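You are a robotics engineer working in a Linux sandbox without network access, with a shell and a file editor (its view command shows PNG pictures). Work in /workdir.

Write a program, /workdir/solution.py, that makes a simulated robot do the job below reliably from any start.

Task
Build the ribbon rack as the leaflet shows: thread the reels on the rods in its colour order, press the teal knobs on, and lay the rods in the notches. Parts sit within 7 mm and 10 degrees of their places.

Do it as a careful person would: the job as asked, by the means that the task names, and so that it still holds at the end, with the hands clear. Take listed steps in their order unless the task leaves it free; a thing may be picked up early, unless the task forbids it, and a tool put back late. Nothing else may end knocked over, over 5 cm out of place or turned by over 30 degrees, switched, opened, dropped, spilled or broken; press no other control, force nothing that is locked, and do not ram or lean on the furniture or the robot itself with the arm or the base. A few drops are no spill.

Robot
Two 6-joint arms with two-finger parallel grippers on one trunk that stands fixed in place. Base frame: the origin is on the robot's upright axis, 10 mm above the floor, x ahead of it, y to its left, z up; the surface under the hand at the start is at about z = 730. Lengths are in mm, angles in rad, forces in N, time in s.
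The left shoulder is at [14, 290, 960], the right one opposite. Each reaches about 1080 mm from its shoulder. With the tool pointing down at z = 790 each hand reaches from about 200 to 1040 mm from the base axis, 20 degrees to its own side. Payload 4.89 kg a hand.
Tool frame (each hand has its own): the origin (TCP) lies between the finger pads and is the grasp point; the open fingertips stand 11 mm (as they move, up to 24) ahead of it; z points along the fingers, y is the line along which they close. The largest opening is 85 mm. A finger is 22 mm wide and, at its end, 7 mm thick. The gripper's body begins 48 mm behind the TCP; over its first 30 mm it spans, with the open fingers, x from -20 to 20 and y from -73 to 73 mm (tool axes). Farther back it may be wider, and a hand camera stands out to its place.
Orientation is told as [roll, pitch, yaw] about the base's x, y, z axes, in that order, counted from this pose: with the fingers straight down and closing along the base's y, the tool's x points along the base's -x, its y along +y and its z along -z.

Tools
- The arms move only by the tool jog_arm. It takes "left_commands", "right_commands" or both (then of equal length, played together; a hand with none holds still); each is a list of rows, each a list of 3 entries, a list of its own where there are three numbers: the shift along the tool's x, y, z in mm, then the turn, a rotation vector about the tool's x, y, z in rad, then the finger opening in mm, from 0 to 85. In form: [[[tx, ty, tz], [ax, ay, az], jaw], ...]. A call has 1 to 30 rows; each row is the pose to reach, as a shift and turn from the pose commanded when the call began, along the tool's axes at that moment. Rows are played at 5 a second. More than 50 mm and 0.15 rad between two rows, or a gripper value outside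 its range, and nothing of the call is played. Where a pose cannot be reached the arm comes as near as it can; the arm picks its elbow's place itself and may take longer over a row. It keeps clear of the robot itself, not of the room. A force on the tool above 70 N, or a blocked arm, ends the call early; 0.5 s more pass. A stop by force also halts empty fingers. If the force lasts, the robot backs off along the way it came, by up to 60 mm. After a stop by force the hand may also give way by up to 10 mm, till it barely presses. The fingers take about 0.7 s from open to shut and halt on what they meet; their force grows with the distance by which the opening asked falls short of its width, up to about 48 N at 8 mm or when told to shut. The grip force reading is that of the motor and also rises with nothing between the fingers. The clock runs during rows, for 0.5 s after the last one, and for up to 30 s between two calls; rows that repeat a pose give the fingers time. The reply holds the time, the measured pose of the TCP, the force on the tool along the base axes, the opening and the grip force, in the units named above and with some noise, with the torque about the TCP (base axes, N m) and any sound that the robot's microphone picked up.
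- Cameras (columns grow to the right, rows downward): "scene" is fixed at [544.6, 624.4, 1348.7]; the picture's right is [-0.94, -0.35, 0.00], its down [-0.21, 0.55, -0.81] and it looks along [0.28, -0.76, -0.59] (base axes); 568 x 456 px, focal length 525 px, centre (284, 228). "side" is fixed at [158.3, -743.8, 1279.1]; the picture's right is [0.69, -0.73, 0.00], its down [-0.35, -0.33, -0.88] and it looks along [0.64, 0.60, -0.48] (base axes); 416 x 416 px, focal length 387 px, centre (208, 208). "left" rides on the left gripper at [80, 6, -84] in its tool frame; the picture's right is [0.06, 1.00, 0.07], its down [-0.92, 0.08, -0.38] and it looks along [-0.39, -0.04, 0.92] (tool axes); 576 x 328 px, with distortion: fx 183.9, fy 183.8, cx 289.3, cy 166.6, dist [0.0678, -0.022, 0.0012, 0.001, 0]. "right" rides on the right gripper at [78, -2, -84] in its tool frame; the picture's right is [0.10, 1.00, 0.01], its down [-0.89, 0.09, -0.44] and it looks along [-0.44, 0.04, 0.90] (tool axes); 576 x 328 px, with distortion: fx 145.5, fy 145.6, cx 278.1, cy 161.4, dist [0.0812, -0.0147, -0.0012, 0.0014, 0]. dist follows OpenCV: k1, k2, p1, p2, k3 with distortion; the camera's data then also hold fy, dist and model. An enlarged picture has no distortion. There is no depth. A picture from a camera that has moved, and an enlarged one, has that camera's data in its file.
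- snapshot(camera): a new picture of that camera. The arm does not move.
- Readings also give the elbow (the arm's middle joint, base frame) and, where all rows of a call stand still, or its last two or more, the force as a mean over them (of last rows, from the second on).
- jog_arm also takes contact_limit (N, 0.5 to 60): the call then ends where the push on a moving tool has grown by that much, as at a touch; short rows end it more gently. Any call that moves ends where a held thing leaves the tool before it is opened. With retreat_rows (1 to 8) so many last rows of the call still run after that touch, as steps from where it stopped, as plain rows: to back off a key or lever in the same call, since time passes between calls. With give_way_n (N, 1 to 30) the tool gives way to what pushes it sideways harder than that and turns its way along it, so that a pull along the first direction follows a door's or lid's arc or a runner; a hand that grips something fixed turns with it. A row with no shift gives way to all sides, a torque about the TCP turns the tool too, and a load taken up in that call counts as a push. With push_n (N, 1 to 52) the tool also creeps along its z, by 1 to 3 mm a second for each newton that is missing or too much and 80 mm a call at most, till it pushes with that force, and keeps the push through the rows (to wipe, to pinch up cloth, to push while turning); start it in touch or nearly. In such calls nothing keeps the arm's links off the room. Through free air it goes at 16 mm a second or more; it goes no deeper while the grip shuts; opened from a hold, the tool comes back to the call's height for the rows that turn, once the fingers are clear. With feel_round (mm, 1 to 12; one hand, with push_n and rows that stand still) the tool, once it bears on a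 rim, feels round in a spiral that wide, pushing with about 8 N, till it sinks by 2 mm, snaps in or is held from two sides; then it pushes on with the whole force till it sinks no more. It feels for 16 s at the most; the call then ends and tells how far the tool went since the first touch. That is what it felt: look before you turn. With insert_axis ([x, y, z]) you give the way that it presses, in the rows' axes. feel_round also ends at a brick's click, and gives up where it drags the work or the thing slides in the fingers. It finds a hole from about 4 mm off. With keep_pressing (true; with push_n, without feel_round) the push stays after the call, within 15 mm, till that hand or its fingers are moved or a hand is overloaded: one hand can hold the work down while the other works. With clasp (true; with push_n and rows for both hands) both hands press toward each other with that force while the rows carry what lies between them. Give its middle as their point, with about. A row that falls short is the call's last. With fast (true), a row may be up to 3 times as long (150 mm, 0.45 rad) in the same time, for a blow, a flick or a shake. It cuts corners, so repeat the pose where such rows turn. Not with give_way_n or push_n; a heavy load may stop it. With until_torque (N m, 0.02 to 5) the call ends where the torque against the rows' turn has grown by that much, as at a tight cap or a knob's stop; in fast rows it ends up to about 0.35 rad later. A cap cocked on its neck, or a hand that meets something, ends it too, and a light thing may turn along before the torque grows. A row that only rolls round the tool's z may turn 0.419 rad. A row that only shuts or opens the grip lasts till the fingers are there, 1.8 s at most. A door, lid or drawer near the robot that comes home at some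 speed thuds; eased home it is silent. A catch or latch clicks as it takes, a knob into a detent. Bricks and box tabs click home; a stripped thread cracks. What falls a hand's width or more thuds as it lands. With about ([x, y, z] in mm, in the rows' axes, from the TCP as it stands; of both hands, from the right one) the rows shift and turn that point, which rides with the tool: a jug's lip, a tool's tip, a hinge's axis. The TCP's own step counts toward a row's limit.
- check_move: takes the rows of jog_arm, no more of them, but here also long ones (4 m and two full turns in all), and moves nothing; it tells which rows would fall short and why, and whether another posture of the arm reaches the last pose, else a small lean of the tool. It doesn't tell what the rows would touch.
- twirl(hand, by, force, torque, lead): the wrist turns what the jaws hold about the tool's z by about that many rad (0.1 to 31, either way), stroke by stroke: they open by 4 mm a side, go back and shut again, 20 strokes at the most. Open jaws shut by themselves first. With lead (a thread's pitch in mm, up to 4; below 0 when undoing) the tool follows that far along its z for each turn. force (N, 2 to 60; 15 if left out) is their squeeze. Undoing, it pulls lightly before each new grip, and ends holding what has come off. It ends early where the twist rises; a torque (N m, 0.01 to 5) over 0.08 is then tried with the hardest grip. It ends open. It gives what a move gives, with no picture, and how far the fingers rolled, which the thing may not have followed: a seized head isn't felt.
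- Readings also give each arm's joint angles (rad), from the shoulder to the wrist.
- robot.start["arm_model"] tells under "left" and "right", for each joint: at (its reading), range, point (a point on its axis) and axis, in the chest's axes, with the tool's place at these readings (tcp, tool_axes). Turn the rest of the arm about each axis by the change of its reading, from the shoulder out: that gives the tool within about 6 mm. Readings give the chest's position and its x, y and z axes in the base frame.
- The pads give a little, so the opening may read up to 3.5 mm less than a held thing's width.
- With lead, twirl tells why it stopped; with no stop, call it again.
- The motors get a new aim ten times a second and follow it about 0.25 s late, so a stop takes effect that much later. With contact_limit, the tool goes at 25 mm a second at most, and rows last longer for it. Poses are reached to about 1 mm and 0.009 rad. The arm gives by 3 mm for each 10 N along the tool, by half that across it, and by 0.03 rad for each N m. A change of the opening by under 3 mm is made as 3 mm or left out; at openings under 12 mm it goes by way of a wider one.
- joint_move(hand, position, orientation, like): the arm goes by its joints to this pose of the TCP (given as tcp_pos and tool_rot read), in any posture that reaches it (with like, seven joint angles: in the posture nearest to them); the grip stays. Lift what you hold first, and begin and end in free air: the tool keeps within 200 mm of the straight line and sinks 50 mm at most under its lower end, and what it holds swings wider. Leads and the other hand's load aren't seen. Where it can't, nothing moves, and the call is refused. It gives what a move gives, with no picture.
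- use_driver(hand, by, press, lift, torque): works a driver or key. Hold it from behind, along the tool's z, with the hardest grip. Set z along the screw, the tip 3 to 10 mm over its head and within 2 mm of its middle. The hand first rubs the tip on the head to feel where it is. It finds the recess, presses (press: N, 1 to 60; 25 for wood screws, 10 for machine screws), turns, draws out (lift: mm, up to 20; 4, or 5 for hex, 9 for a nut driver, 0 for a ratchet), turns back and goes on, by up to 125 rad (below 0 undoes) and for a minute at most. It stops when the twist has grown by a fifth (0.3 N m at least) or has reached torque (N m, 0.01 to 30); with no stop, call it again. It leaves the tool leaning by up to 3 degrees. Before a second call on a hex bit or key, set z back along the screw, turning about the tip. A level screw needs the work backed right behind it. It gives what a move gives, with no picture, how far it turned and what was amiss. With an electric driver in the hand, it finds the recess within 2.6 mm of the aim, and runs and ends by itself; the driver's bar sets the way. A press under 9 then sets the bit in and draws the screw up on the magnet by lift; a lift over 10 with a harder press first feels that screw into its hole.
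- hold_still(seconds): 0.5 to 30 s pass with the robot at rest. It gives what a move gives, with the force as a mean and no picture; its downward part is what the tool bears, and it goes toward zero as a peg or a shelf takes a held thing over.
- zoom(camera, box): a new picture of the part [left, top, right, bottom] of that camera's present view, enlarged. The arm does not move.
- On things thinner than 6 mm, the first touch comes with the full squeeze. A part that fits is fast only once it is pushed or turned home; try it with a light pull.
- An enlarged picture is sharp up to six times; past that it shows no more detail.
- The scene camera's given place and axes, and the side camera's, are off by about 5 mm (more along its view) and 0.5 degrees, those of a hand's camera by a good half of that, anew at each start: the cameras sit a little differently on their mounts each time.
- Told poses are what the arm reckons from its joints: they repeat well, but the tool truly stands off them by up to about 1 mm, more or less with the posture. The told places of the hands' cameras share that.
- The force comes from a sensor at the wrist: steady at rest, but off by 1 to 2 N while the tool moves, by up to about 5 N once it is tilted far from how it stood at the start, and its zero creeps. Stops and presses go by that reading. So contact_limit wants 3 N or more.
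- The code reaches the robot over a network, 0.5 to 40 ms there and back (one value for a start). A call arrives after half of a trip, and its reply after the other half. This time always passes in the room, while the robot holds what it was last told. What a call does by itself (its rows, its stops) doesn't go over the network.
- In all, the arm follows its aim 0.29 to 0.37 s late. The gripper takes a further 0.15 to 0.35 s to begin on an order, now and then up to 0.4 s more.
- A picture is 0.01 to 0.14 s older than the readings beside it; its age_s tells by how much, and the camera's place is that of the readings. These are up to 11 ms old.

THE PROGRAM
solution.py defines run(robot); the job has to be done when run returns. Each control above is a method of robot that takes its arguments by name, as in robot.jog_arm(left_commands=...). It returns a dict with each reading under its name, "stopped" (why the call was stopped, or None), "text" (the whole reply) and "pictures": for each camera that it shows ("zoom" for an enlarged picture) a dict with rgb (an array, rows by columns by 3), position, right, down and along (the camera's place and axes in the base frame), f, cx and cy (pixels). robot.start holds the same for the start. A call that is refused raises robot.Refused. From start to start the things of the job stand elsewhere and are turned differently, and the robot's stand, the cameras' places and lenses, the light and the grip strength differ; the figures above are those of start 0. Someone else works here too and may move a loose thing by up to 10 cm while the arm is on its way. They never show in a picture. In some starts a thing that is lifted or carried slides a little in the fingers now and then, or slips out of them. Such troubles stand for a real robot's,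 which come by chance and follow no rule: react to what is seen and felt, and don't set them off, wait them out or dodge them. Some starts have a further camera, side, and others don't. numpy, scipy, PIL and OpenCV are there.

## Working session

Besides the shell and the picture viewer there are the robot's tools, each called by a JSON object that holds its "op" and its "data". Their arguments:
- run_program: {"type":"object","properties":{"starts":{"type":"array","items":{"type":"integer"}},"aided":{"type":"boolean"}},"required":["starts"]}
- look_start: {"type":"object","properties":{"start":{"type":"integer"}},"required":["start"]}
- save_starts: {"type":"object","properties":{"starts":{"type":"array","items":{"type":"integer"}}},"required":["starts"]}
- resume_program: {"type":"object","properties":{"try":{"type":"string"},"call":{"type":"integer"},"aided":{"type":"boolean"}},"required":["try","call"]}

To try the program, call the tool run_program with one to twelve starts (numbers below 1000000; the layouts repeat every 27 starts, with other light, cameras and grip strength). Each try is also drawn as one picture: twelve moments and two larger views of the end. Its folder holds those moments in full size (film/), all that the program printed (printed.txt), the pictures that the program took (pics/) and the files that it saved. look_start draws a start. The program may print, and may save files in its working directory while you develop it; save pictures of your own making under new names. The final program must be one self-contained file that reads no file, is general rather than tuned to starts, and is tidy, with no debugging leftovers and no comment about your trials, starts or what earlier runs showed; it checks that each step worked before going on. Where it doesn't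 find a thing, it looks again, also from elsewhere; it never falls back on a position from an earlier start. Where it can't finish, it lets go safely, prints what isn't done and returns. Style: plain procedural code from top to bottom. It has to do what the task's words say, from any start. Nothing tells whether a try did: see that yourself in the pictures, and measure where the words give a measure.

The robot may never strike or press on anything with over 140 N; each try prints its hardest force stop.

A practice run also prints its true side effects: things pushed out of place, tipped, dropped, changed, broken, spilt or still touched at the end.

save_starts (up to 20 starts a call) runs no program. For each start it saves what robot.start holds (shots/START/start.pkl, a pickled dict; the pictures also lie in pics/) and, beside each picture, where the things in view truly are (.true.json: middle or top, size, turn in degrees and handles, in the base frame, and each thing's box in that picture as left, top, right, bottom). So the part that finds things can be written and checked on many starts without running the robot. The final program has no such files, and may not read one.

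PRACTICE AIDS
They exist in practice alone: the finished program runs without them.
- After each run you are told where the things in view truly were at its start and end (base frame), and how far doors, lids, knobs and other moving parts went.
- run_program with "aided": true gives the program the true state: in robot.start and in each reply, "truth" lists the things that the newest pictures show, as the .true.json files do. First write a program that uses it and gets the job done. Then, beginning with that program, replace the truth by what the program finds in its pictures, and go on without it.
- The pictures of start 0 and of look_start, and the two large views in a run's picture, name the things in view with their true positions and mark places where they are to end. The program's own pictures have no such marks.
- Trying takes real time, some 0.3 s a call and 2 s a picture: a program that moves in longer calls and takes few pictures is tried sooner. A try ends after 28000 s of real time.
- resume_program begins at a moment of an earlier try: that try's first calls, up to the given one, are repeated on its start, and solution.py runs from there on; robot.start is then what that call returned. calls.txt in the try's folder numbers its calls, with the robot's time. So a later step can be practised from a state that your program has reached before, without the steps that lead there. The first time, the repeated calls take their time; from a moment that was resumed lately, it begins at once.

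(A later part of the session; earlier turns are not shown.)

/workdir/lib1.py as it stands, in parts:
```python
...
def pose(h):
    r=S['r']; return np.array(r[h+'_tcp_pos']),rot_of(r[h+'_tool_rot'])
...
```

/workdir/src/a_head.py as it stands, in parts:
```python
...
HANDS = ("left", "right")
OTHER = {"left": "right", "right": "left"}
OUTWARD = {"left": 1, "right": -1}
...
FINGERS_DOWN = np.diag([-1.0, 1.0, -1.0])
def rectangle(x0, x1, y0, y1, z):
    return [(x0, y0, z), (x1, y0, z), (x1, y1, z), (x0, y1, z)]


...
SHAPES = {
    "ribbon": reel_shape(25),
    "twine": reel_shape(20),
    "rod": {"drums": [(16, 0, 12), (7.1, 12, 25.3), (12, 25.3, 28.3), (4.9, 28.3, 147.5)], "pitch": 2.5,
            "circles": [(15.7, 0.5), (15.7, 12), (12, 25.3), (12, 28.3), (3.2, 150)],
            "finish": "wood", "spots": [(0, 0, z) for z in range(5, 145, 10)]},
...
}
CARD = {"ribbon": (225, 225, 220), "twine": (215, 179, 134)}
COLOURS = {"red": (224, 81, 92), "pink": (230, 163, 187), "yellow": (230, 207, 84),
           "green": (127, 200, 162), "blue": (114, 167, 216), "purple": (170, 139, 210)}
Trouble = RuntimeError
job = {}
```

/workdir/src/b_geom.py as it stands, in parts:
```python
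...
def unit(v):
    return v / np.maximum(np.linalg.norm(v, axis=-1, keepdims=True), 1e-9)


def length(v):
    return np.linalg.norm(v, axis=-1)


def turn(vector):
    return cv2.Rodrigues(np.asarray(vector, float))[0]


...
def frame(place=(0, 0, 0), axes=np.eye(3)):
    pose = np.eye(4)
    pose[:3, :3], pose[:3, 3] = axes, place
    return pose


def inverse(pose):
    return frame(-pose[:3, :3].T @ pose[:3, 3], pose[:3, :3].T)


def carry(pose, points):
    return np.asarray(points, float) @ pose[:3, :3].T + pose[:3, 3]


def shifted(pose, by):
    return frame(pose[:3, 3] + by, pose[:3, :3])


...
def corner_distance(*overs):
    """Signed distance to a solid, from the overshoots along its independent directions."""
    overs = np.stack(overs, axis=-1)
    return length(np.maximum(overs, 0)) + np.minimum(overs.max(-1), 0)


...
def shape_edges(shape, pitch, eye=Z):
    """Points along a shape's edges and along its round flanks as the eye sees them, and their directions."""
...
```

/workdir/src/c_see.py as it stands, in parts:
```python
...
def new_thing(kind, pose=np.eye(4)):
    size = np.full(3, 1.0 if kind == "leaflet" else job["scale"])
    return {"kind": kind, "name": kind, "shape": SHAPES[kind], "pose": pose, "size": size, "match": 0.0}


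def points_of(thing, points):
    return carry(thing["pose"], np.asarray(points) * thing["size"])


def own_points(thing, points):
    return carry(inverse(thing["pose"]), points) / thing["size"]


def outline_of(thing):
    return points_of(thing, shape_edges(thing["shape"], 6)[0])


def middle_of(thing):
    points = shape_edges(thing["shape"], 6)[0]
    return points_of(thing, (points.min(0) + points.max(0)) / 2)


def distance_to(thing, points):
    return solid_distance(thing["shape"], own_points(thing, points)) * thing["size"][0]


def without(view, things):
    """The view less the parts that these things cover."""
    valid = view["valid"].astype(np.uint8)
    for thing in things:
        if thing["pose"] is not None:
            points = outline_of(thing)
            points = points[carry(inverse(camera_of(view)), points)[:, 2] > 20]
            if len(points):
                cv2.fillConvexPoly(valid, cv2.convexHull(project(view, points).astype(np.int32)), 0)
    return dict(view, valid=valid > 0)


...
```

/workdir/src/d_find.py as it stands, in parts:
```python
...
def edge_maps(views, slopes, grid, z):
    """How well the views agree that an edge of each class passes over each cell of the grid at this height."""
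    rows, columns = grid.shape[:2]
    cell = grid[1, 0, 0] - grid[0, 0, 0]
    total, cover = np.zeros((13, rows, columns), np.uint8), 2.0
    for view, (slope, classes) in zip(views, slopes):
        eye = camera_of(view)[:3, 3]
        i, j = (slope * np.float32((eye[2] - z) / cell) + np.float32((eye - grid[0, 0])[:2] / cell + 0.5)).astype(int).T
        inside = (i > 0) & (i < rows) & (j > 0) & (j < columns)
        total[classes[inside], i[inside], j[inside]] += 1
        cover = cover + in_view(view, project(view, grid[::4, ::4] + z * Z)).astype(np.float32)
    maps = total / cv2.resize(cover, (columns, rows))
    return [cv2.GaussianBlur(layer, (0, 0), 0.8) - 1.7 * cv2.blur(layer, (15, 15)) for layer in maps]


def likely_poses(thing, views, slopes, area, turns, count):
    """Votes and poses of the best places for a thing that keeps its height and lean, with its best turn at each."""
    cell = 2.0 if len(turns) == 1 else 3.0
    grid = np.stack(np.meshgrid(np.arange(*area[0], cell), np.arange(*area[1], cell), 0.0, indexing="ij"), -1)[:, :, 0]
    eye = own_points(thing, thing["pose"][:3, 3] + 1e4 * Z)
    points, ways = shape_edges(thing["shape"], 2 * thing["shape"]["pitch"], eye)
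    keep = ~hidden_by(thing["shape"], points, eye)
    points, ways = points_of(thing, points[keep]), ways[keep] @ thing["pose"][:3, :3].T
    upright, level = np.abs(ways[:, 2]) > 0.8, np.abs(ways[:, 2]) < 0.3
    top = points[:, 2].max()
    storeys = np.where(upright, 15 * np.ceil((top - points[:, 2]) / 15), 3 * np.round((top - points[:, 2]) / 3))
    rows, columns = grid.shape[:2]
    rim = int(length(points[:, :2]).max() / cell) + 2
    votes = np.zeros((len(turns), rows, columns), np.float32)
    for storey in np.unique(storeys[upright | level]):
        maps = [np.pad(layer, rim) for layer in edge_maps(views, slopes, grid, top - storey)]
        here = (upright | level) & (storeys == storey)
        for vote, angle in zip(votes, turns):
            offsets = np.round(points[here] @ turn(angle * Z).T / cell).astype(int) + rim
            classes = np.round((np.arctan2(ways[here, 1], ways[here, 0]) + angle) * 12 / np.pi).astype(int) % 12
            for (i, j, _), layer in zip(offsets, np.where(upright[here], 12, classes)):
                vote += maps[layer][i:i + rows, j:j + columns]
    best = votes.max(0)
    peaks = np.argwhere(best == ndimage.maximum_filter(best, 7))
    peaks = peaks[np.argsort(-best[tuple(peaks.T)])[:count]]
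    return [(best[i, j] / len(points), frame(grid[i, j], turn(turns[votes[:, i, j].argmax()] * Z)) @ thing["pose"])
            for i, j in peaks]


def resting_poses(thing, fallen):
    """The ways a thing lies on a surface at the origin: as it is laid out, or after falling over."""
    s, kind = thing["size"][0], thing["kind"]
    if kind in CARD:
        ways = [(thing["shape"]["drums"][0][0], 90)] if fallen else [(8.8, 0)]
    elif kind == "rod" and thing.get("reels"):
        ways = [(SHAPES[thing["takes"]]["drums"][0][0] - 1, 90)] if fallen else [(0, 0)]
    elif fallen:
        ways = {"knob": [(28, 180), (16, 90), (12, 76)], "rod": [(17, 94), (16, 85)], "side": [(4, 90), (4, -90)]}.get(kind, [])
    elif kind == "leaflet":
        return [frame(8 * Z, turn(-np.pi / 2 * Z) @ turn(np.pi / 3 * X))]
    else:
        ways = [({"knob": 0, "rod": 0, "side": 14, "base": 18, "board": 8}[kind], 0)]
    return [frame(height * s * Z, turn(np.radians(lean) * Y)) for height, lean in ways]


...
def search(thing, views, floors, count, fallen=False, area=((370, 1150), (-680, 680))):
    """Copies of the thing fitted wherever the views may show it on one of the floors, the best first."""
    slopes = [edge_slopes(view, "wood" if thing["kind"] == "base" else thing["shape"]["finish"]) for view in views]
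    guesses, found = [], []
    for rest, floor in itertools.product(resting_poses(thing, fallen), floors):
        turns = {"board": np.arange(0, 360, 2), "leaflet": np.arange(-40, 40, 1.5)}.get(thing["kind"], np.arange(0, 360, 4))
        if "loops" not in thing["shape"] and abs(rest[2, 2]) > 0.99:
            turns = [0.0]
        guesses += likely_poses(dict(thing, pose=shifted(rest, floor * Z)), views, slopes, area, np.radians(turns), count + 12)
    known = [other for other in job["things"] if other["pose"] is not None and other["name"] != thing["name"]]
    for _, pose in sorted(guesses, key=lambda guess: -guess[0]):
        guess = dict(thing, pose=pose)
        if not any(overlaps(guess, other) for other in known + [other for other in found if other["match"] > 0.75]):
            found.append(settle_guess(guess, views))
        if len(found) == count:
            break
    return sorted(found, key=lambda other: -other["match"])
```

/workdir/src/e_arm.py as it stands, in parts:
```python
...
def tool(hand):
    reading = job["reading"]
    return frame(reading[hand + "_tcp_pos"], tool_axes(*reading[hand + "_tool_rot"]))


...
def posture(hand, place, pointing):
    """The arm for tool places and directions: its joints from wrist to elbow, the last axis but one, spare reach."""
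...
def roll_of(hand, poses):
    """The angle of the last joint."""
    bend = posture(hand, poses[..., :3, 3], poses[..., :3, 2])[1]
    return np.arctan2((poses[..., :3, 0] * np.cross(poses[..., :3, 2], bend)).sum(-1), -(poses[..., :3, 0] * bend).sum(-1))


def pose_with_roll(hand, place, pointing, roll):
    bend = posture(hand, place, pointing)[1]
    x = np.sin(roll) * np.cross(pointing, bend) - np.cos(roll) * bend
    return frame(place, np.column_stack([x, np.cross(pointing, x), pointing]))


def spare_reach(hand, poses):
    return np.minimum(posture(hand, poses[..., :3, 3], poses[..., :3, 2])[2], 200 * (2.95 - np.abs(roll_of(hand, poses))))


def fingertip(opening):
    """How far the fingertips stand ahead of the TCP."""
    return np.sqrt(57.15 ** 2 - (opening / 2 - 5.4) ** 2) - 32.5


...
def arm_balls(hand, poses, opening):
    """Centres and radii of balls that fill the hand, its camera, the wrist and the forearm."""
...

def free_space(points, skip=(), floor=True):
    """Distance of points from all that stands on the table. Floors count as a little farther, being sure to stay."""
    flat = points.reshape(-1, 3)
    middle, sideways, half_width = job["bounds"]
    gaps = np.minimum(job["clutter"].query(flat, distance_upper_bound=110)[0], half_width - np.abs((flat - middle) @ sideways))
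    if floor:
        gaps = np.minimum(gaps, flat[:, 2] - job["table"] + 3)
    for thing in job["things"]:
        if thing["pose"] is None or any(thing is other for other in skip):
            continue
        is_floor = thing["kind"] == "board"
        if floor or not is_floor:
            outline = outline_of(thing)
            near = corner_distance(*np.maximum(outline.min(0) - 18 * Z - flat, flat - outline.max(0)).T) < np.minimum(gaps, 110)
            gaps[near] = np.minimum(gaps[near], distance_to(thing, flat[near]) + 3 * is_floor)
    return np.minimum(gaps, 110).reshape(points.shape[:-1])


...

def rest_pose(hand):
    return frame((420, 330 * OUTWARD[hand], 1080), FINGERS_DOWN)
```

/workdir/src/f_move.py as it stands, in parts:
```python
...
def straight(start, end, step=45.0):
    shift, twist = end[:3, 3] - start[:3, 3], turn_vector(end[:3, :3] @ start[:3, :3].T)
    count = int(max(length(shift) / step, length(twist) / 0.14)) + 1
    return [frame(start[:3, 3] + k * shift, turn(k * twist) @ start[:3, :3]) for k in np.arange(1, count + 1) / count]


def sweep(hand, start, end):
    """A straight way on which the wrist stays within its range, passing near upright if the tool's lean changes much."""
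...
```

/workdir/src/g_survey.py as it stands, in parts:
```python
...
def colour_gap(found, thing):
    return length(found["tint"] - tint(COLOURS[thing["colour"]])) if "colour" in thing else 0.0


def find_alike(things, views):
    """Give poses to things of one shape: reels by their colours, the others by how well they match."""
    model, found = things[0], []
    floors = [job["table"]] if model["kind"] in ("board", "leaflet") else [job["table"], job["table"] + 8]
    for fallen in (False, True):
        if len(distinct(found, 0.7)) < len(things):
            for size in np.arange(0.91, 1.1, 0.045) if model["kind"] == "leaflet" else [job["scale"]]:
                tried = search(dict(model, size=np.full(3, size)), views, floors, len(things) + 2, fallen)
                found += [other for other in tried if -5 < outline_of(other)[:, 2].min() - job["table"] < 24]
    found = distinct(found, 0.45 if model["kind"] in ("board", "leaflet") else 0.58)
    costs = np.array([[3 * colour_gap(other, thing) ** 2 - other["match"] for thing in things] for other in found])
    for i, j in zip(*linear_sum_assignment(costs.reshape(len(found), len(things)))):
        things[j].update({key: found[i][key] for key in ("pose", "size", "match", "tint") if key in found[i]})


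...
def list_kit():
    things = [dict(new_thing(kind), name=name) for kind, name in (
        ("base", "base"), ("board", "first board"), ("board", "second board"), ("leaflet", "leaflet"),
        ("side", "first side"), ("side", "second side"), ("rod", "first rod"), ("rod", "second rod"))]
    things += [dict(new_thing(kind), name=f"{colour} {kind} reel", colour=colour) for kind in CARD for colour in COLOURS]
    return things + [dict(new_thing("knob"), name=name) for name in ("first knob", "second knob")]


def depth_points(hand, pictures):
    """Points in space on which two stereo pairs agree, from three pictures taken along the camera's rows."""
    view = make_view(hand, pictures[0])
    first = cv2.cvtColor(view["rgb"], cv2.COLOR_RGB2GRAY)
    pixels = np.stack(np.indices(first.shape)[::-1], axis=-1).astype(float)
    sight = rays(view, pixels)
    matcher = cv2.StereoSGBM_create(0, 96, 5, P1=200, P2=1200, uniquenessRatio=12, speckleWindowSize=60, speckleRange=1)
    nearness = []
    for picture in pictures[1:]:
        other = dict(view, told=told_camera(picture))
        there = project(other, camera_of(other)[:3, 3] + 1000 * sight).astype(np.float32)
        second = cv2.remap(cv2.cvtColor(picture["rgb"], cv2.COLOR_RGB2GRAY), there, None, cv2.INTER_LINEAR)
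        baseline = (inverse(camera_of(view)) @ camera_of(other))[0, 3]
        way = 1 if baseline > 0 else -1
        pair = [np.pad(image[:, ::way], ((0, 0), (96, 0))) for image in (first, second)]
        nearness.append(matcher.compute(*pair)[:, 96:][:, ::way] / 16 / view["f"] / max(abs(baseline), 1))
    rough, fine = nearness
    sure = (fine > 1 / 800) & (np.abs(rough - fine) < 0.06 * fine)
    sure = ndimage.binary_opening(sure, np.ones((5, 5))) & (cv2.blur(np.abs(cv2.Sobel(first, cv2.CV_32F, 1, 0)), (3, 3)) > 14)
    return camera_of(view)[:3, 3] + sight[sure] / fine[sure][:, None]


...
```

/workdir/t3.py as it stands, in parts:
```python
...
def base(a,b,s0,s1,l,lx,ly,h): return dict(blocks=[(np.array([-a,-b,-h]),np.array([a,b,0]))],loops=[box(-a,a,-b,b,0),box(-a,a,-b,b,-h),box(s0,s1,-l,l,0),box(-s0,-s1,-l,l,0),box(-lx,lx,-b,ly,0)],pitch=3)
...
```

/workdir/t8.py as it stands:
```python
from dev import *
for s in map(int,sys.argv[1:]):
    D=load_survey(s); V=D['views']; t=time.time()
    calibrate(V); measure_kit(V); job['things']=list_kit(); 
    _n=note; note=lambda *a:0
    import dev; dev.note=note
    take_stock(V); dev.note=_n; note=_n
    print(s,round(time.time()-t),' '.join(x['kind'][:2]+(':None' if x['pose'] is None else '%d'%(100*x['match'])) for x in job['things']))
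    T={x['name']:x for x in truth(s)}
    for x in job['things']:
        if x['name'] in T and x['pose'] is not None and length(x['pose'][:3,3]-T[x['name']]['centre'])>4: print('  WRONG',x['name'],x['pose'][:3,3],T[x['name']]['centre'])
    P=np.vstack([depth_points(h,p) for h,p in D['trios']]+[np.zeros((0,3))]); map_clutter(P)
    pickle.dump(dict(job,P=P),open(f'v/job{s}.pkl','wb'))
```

```bash
cd /workdir && python - <<'E'
s=open('src/d_find.py').read()
s=s.replace("    return [cv2.GaussianBlur(layer, (0, 0), 0.8) - 1.7 * cv2.blur(layer, (15, 15)) for layer in maps]",
"""    textures = [cv2.dilate(cv2.blur(layer, (11, 11)), np.ones((9, 9))) for layer in maps]
    return [np.maximum(cv2.GaussianBlur(layer, (0, 0), 0.8) - texture, -0.02) for layer, texture in zip(maps, textures)]""")
s=s.replace("ndimage.maximum_filter(best, 7)","ndimage.maximum_filter(best, min(rim, 25))")
open('src/d_find.py','w').write(s)
s=open('src/g_survey.py').read()
s=s.replace('''        things[j].update({key''','''        if colour_gap(found[i], things[j]) < 0.3:
            things[j].update({key''')
s=s.replace("len(things) + 2, fallen","len(things) + 3, fallen")
open('src/g_survey.py','w').write(s)
E
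(python t8.py 17 2 14 9 > v/o1.txt 2>&1 &  python t8.py 3 13 23 7 0 > v/o2.txt 2>&1; wait; cat v/o1.txt v/o2.txt | grep -v 'calibrated\|^kit')
```

```text
17 37 ba97 bo77 bo67 le60 si87 si84 ro89 ro88 ri89 ri95 ri92 ri91 ri89 ri92 tw92 tw81 tw81 tw90 tw91 tw86 kn92 kn89
2 33 ba98 bo63 bo60 le70 si88 si84 ro91 ro90 ri91 ri94 ri90 ri86 ri94 ri91 tw94 tw85 tw82 tw94 tw77 tw90 kn93 kn89
14 33 ba97 bo76 bo64 le67 si85 si84 ro91 ro84 ri93 ri92 ri92 ri90 ri83 ri91 tw95 tw84 tw67 tw88 tw85 tw72 kn86 kn75
9 26 ba97 bo71 bo70 le91 si85 si80 ro84 ro83 ri93 ri90 ri87 ri93 ri90 ri86 tw88 tw68 tw83 tw87 tw92 tw81 kn86 kn83
3 35 ba94 bo82 bo77 le61 si86 si81 ro88 ro87 ri90 ri97 ri91 ri96 ri90 ri97 tw89 tw82 tw86 tw92 tw91 tw88 kn95 kn91
13 30 ba92 bo66 bo62 le62 si90 si84 ro88 ro83 ri87 ri88 ri85 ri86 ri89 ri89 tw91 tw79 tw70 tw86 tw86 tw77 kn91 kn80
23 34 ba95 bo71 bo70 le71 si83 si81 ro87 ro81 ri89 ri90 ri84 ri96 ri90 ri93 tw91 tw81 tw85 tw91 tw81 tw90 kn93 kn92
7 26 ba95 bo67 bo62 le87 si86 si83 ro92 ro83 ri92 ri92 ri94 ri94 ri94 ri95 tw93 tw94 tw85 tw87 tw79 tw95 kn92 kn91
0 23 ba97 bo69 bo67 le88 si85 si84 ro90 ro90 ri88 ri95 ri78 ri93 ri86 ri93 tw95 tw89 tw92 tw97 tw94 tw92 kn89 kn89
```

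```bash
cd /workdir && python - <<'E'
s=open('src/e_arm.py').read()
a=s.index("def free_space"); b=s.index("def rest_pose")
s=s[:a]+'''def placed_things(skip=()):
    return [thing for thing in job["things"] if thing["pose"] is not None and thing["name"] not in skip]


def free_space(centres, radii, skip=()):
    """The gaps, up to 40 mm, between balls and all that is on the table. A floor needs a much smaller gap."""
    points, radii = centres.reshape(-1, 3), np.broadcast_to(radii, centres.shape[:-1]).ravel()
    to_walls = TABLE_HALF_WIDTH - np.abs(carry(inverse(job["bench"]), points)[:, 1])
    gaps = np.minimum(job["clutter"].query(points, distance_upper_bound=106)[0], to_walls) - radii - 6
    gaps = np.minimum(np.minimum(gaps, 40), 8 * (points[:, 2] - job["table"] - radii))
    for thing in placed_things(skip):
        outline = outline_of(thing)
        near = np.maximum(outline.min(0) - 18 * Z - points, points - outline.max(0)).max(1) < gaps + radii
        gaps[near] = np.minimum(gaps[near], (distance_to(thing, points[near]) - radii[near]) * (8 if thing["kind"] == "board" else 1))
    return gaps.reshape(centres.shape[:-1])


def room_for(hand, poses, opening, skip=()):
    """For each pose, the least gap between the arm and the things round it, the resting other arm among them."""
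    centres, radii = arm_balls(hand, poses, opening)
    other = cKDTree(arm_balls(OTHER[hand], rest_pose(OTHER[hand]), 40)[0][-18:])
    return np.minimum(free_space(centres, radii, skip), other.query(centres, distance_upper_bound=190)[0] - 75 - radii).min(-1)


'''+s[b:]
open('src/e_arm.py','w').write(s)
s=open('src/a_head.py').read()
s=s.replace("CARD = {","""COLLAR, REEL, KNOB_SEAT, ROD_TIP = 28.2, 18.0, 138.5, 150.0
SLOTS = [(-65, 0, 0), (65, 0, 0)]
NOTCHES = {"ribbon": (-83.3, 36, 75.1), "twine": (-83.3, -36, 40.1)}
TABLE_HALF_WIDTH = 680
CARD = {""")
open('src/a_head.py','w').write(s)
s=open('src/d_find.py').read()
s=s.replace('''[other for other in job["things"] if other["pose"] is not None and other["name"] != thing["name"]]''','''placed_things([thing["name"]])''')
s=s.replace('''ways = [(SHAPES[thing["takes"]]["drums"][0][0] - 1, 90)]''','''ways = [(thing["reels"][0]["shape"]["drums"][0][0] - 1, 90)]''')
open('src/d_find.py','w').write(s)
E
cat > src/h_plan.py <<'E'


# ---------------------------------------------------------------- choosing grips, places and ways

def lean_of(thing):
    return np.degrees(np.arccos(np.clip(thing["pose"][2, 2], -1, 1)))


def spun(thing, pose):
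    """All poses in which a thing looks the same, the first with its y axis level."""
    if thing["kind"] == "side":
        return [pose]
    first = np.arctan2(pose[2, 1], pose[2, 0]) if abs(pose[2, 2]) < 0.999 else -np.arctan2(pose[1, 0], pose[0, 0])
    return [pose @ frame(axes=turn((first + angle) * Z)) for angle in np.arange(24) * np.pi / 12]


def new_grip(thing, point, width, degrees, beyond, cost, aside=0.0, facing=np.eye(3)):
    """The tool's pose on a thing: leaning so from its axis, with the fingertips so far beyond the gripped point."""
    width *= thing["size"][0]
    axes = facing @ turn(np.radians(degrees) * Y) @ FINGERS_DOWN
    return {"tool": frame(thing["size"] * point, axes) @ frame((aside, 0, beyond - fingertip(width))),
            "width": width, "opening": width + 17, "cost": cost}


def shallow_grip(thing, point, width, degrees, depth, cost, facing=np.eye(3)):
    """A grip whose lowest finger corner reaches only so far under the gripped point."""
    aside = np.clip(degrees / 3, -7, 7)
    beyond = (depth - (11 - abs(aside)) * np.sin(np.radians(abs(degrees)))) / np.cos(np.radians(degrees))
    return new_grip(thing, point, width, degrees, beyond, cost, aside, facing)


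def grips_on(thing):
    kind = thing["kind"]
    if kind in CARD:
        width = 2 * thing["shape"]["drums"][0][0]
        grips = [shallow_grip(thing, 0 * Z, width, a, 6, abs(a) / 12) for a in (0, 12, -12, 24, -24, 36, -36)]
        grips += [new_grip(thing, 0 * Z, width, a, 9, 6) for a in (50, -50)]
    elif kind == "side":
        grips = [new_grip(thing, (lean * 1.1, y, z), 8, a, 10, abs(y) / 25 + abs(a) / 15 + abs(lean),
                          facing=turn(np.radians(lean) * Y) @ turn(way * np.pi / 2 * Z))
                 for y, z in ((6, 50), (-16, 46), (36, 52), (58, 62), (-57, 42)) for a in (0, 20, -20)
                 for lean in (0, 4, -4) for way in (1, -1)]
    elif kind == "knob":
        grips = [new_grip(thing, 22 * Z, 32, a, 10 - abs(a) / 12, abs(a) / 12) for a in (0, 15, -15, 30, -30, 45, -45, 60, -60)]
        grips += [shallow_grip(thing, 21 * Z, 32, a, 4.3, 6, turn(np.pi * X)) for a in (35, -35, 48, -48)]
    elif thing["reels"]:
        middle = (COLLAR + REEL * max(len(thing["reels"]) // 2, 0.5)) * Z
        grips = [new_grip(thing, middle, 2 * thing["reels"][0]["shape"]["drums"][0][0], a, 11, abs(abs(a) - 62) / 15 + (a < 0))
                 for a in (45, -45, 55, -55, 65, -65, 75, -75, 85, -85)]
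    else:
        grips = [new_grip(thing, 125 * Z, 10, a, 18, abs(a) / 12) for a in (0, 15, -15, 30, -30)]
        grips += [new_grip(thing, z * Z, 10, a, beyond, 4 + abs(z - 55) / 30 - beyond / 4, np.sign(a) * -5)
                  for z in (55, 75, 100) for a in (40, -40, 52, -52, 64, -64) for beyond in (1, 5)]
    fitting = []
    for grip in sorted(grips, key=lambda grip: grip["cost"]):
        centres, radii = arm_balls("left", grip["tool"], grip["opening"])
        if (distance_to(dict(thing, pose=np.eye(4)), centres) - radii)[:-10].min() > 3:
            fitting.append(grip)
    return fitting


def easiest(hand, poses, opening, skip):
    """The cost of coming straight down to the best of these tool poses, and its index."""
    poses = np.array(poses)
    spare = np.minimum(spare_reach(hand, poses), spare_reach(hand, frame(25 * Z) @ poses))
    usable = np.nonzero((spare > 0) & (poses[:, 2, 2] < -0.05))[0]
    gaps = np.full(len(poses), 40.0)
    for lifts in ([0], [15, 35, 60, 90, 125]):
        if len(usable):
            raised = np.array([frame(lift * Z) @ poses[usable] for lift in lifts])
            gaps[usable] = np.minimum(gaps[usable], room_for(hand, raised, opening, skip).min(0))
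            usable = usable[gaps[usable] > 1]
    if not len(usable):
        return np.inf, None
    poses = poses[usable]
    costs = (40 / np.minimum(gaps[usable], 20) - 2 + 10 / (spare[usable] + 5) + 0.12 * np.abs(roll_of(hand, poses))
             + 1 + poses[:, 2, 2] + np.maximum(-OUTWARD[hand] * poses[:, 1, 3], 0) / 500)
    return costs.min(), usable[costs.argmin()]


def plan_move(thing, goals, skip=(), ignore=()):
    """The hand and the tool's pose on the thing with which it is best taken to one of the goals, or None."""
    best, starts = {"cost": np.inf}, spun(thing, thing["pose"])
    ends = [pose for goal in goals for pose in spun(thing, goal)]
    if 40 < lean_of(thing) < 140:
        starts = starts[::12]
    for grip, hand in itertools.product(grips_on(thing), HANDS):
        if grip["cost"] + 0.7 > best["cost"]:
            break
        taking, index = easiest(hand, starts @ grip["tool"], grip["opening"], [thing["name"], *ignore])
        if grip["cost"] + taking < best["cost"]:
            cost = grip["cost"] + taking + easiest(hand, ends @ grip["tool"], grip["opening"] - 5, [thing["name"], *skip])[0]
            if cost < best["cost"]:
                best = dict(grip, hand=hand, cost=cost, tool=inverse(thing["pose"]) @ starts[index] @ grip["tool"])
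    return best if "hand" in best else None


def standing_places(thing, points):
    """The floor under these points, and how good a place each is to stand a thing on and work at it with either hand."""
    points = points * [1, 1, 0] + job["table"] * Z
    on_bench = carry(inverse(job["bench"]), points)
    merit = np.minimum(on_bench[:, 0] + 40, 0) / 50 + np.minimum(job["clutter"].query(points + 40 * Z)[0], 170) / 30
    level = on_bench[:, 0] > -140
    for other in placed_things([thing["name"]]):
        if other["kind"] == "board":
            u, v, _ = own_points(other, points).T
            inside = -corner_distance(np.abs(u) - 121, np.abs(v + 40.5) - 163.5)
            points[inside > 0, 2] = other["pose"][2, 3]
            level &= (np.abs(inside) > 26) & (np.hypot(u, v) > 50) & (corner_distance(np.abs(u) - 40, np.abs(v - 80) - 14) > 28)
    near, far = np.full(len(points), 75.0), np.full(len(points), 160.0)
    for other in placed_things([thing["name"]]):
        if other["kind"] != "board":
            gaps = cKDTree(outline_of(other)[:, :2]).query(points[:, :2])[0] * (distance_to(other, points + 9 * Z) > 0)
            near = np.minimum(near, gaps)
            far = np.minimum(far, gaps + {"rod": 0, "side": 30, "base": 45, "leaflet": 0}.get(other["kind"], 999))
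    spare = np.min([posture(hand, points + 230 * Z, -Z)[2] for hand in HANDS], axis=0)
    merit += near / 12 + far / 22 + np.minimum(spare, 60) / 20 - np.abs(points[:, 1]) / 300
    return points, np.where(level & (near > 30), merit, -np.inf)


def free_places(thing, count=1):
    """The best places to stand a thing on, well apart, each with its merit."""
    points, merit = standing_places(thing, np.array(list(itertools.product(range(440, 860, 8), range(-360, 361, 8), [0.0]))))
    places = []
    while len(places) < count and np.isfinite(merit.max()):
        places.append((points[merit.argmax()], merit.max()))
        merit = np.where(length(points - places[-1][0]) > 70, merit, -np.inf)
    if not places:
        raise Trouble(f"there is no free place for the {thing['name']}")
    return places


def within_reach(hand, pose):
    """The pose, drawn in toward the arm's foot if it is too far out."""
    inward = unit((np.array([60, 420 * OUTWARD[hand], 0]) - pose[:3, 3]) * [1, 1, 0])
    drawn = (shifted(pose, pull * inward) for pull in range(0, 200, 4))
    return next((near for near in drawn if posture(hand, near[:3, 3], near[:3, 2])[2] > 0), pose)


def load_points(hand, poses):
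    """Points on the fingertips and on what they hold, for these tool poses."""
    points = np.array(rectangle(-11, 11, -45, 45, 24), float)
    if hand in job["held"]:
        points = np.vstack([points, outline_of(dict(job["held"][hand]["thing"], pose=job["held"][hand]["pose"]))[::3]])
    return points @ np.swapaxes(poses[..., :3, :3], -1, -2) + poses[..., None, :3, 3]


def overhead(hand, pose, height=195):
    """The pose, raised until the fingers and their load are so high over the table."""
    lowest = min(load_points(hand, pose)[:, 2].min(), (pose @ job["mount"][hand])[2, 3] - 25)
    return within_reach(hand, shifted(pose, max(job["table"] + height - lowest, 0) * Z))


def way_to(hand, goal):
    """Up, across and down to a pose, no higher than there is need to."""
    start, ways = tool(hand), []
    for height, upright in itertools.product((195, 245, 300, 350), (False, True)):
        corners = [overhead(hand, start, height), overhead(hand, goal, height)]
        if upright:
            middle = within_reach(hand, frame((corners[0] + corners[1])[:3, 3] / 2, FINGERS_DOWN))[:3, 3]
            corners.insert(1, pose_with_roll(hand, middle, -Z, np.mean(roll_of(hand, np.array(corners)))))
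        across = np.array([pose for a, b in zip(corners, corners[1:]) for pose in sweep(hand, a, b)])
        gaps = np.minimum(room_for(hand, across, max(job["opening"][hand], 50)), free_space(load_points(hand, across), 0).min(-1) + 10)
        ways.append((min(gaps.min(), 25 + 3 * (spare_reach(hand, across).min() + 3)), corners, list(across)))
        if ways[-1][0] >= 25:
            break
    gap, corners, across = max(ways, key=lambda way: way[0])
    if gap < 3:
        raise Trouble("the arm finds no free way")
    return straight(start, corners[0]) + across + straight(corners[-1], goal)
E
cat >> src/c_see.py <<'E'
E
python - <<'E'
s=open('/workdir/src/c_see.py').read()
s=s.replace('''def outline_of(thing):
    return points_of(thing, shape_edges(thing["shape"], 6)[0])


def middle_of(thing):
    points = shape_edges(thing["shape"], 6)[0]
    return points_of(thing, (points.min(0) + points.max(0)) / 2)
''','''def outline_of(thing):
    if "outline" not in thing["shape"]:
        thing["shape"]["outline"] = shape_edges(thing["shape"], 6)[0]
    return points_of(thing, thing["shape"]["outline"])


def middle_of(thing):
    points = own_points(thing, outline_of(thing))
    return points_of(thing, (points.min(0) + points.max(0)) / 2)


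def rod_shape(reels, knob, rims=True):
    """The shape of a rod with what is on it."""
    drums, circles = list(SHAPES["rod"]["drums"]), list(SHAPES["rod"]["circles"])
    if reels:
        radius, top = reels[0]["shape"]["drums"][0][0], COLLAR + REEL * len(reels)
        drums.append((radius, COLLAR, top))
        if rims:
            circles += [(radius, COLLAR), (radius, top), (radius - 3.05, top), (9.45, top)]
    if knob:
        drums += [(radius, low + KNOB_SEAT, high + KNOB_SEAT) for radius, low, high in SHAPES["knob"]["drums"]]
        circles += [(radius, z + KNOB_SEAT) for radius, z in SHAPES["knob"]["circles"]]
    return {"drums": drums, "circles": circles, "pitch": 2.5, "finish": "any", "spots": SHAPES["rod"]["spots"]}
''')
open('/workdir/src/c_see.py','w').write(s)
s=open('/workdir/src/g_survey.py').read()
s=s.replace('''        ("side", "first side"), ("side", "second side"), ("rod", "first rod"), ("rod", "second rod"))]
''','''        ("side", "first side"), ("side", "second side"))]
    things += [dict(new_thing("rod"), name=f"{kind} rod", reels=[], knob=None) for kind in CARD]
''')
s=s.replace('''def depth_points(''','''def part(name):
    return next(thing for thing in job["things"] if thing["name"] == name)


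def find_bench():
    """The frame of the work place: in the middle between the boards, with x toward the leaflet's back."""
    middle = (middle_of(part("first board")) + middle_of(part("second board"))) / 2
    left = -part("leaflet")["pose"][:3, 0]
    job["bench"] = frame(middle, np.column_stack([np.cross(left, Z), left, Z]))


def depth_points(''')
open('/workdir/src/g_survey.py','w').write(s)
E
cat > t9.py <<'E'
from dev import *
def show(tag,x,goals,skip=()):
    t=time.time(); p=plan_move(x,goals,skip)
    if p is None: out.append(f'{tag}:NONE'); return
    T=x['pose']@p['tool']
    if p['cost']>2.5 or tag.startswith('lay'): out.append(f"{tag}:{p['hand'][0]}{p['cost']:.1f}/a{np.degrees(np.arccos(np.clip(-p['tool'][2,2],-1,1)))*np.sign(-p['tool'][2,0]):.0f}/{time.time()-t:.0f}s")
    return p
for s in map(int,sys.argv[1:]):
    job.update(pickle.load(open(f'v/job{s}.pkl','rb')),held={}); out=[]; t0=time.time()
    find_bench(); base=part('base'); rods=[t for t in job['things'] if t['kind']=='rod']
    for r in rods:
        r.update(reels=[],knob=None); P=free_places(r,3); here=standing_places(r,r['pose'][None,:3,3])[1][0]
        out.append(f"[{here:.1f} {P[0][1]:.1f} {P[0][0][:2]}]")
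        if lean_of(r)>3 or here<P[0][1]-2:
            show('rod',r,[frame(P[0][0])]); r['pose']=frame(P[0][0])
    for n,slot in zip(('first side','second side'),SLOTS):
        g=base['pose']@frame(base['size']*slot); show('side',part(n),[g]); part(n)['pose']=g
    for kind,r,k in zip(CARD,rods,('first knob','second knob')):
        for c in COLOURS:
            x=part(f'{c} {kind} reel'); show(c+kind[0],x,[r['pose']@frame(95*Z)],[r['name']]); x['pose']=None; r['reels'].append(x); r['shape']=rod_shape(r['reels'],None)
    for kind,r,k in zip(CARD,rods,('first knob','second knob')):
        k=part(k)
        if lean_of(k)>140:
            P=free_places(k,1); G=[frame(P[0][0]+16*Z,turn(a*Z)@turn(np.pi/2*Y)) for a in np.arange(8)*np.pi/4]; show('flip',k,G); k['pose']=G[4]
        show('knob',k,[r['pose']@frame(135*Z)],[r['name']]); k['pose']=None; r['shape']=rod_shape(r['reels'],True)
    for kind,r in zip(CARD,rods):
        g=base['pose']@frame(base['size']*NOTCHES[kind],turn(np.pi/2*Y)); show('lay',r,[g]); r['pose']=g
    print(s,round(time.time()-t0),' '.join(out))
E
(python t9.py 17 2 14 9 > v/o1.txt 2>&1 &  python t9.py 3 13 23 7 0 > v/o2.txt 2>&1; wait; cat v/o1.txt v/o2.txt)
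```

```text
17 1 [18.0 19.8 [ 568. -208.]] [6.6 19.8 [ 568. -208.]] flip:l14.7/a132/0s knob:r4.2/a30/0s lay:l1.3/a-65/0s lay:r3.5/a-65/0s
2 1 [8.2 18.9 [664. -56.]] [-inf 16.1 [ 664. -208.]] side:l8.0/a4/0s lay:r1.2/a-65/0s lay:r2.9/a-65/0s
14 1 [-inf 20.3 [592.  24.]] [12.7 18.1 [688. -40.]] yellowt:r3.2/a12/0s lay:l1.3/a-65/0s lay:l3.5/a-65/0s
9 1 [15.2 20.7 [ 576. -184.]] [16.2 19.0 [456. 312.]] redt:l7.9/a36/0s yellowt:r8.3/a36/0s lay:r1.1/a-65/0s lay:l3.3/a-65/0s
3 1 [6.1 20.3 [536.  64.]] [2.7 18.4 [ 648. -120.]] rod:NONE lay:l1.3/a-65/0s lay:r5.5/a-85/0s
13 1 [-inf 19.8 [616. 112.]] [-inf 19.5 [640. -48.]] lay:l1.2/a-65/0s lay:l4.0/a-55/0s
23 1 [-inf 19.8 [552. -24.]] [-inf 19.5 [ 560. -224.]] rod:r4.9/a64/0s lay:r1.3/a-65/0s lay:l3.6/a-65/0s
7 1 [-inf 19.5 [520. -64.]] [-inf 20.2 [712. -80.]] rod:r5.2/a-64/0s lay:r1.4/a-65/0s lay:l3.8/a-65/0s
0 1 [-inf 18.4 [728.  56.]] [2.2 15.9 [664. -40.]] side:l4.1/a-20/0s lay:r1.5/a-65/0s lay:r3.5/a-65/0s
```

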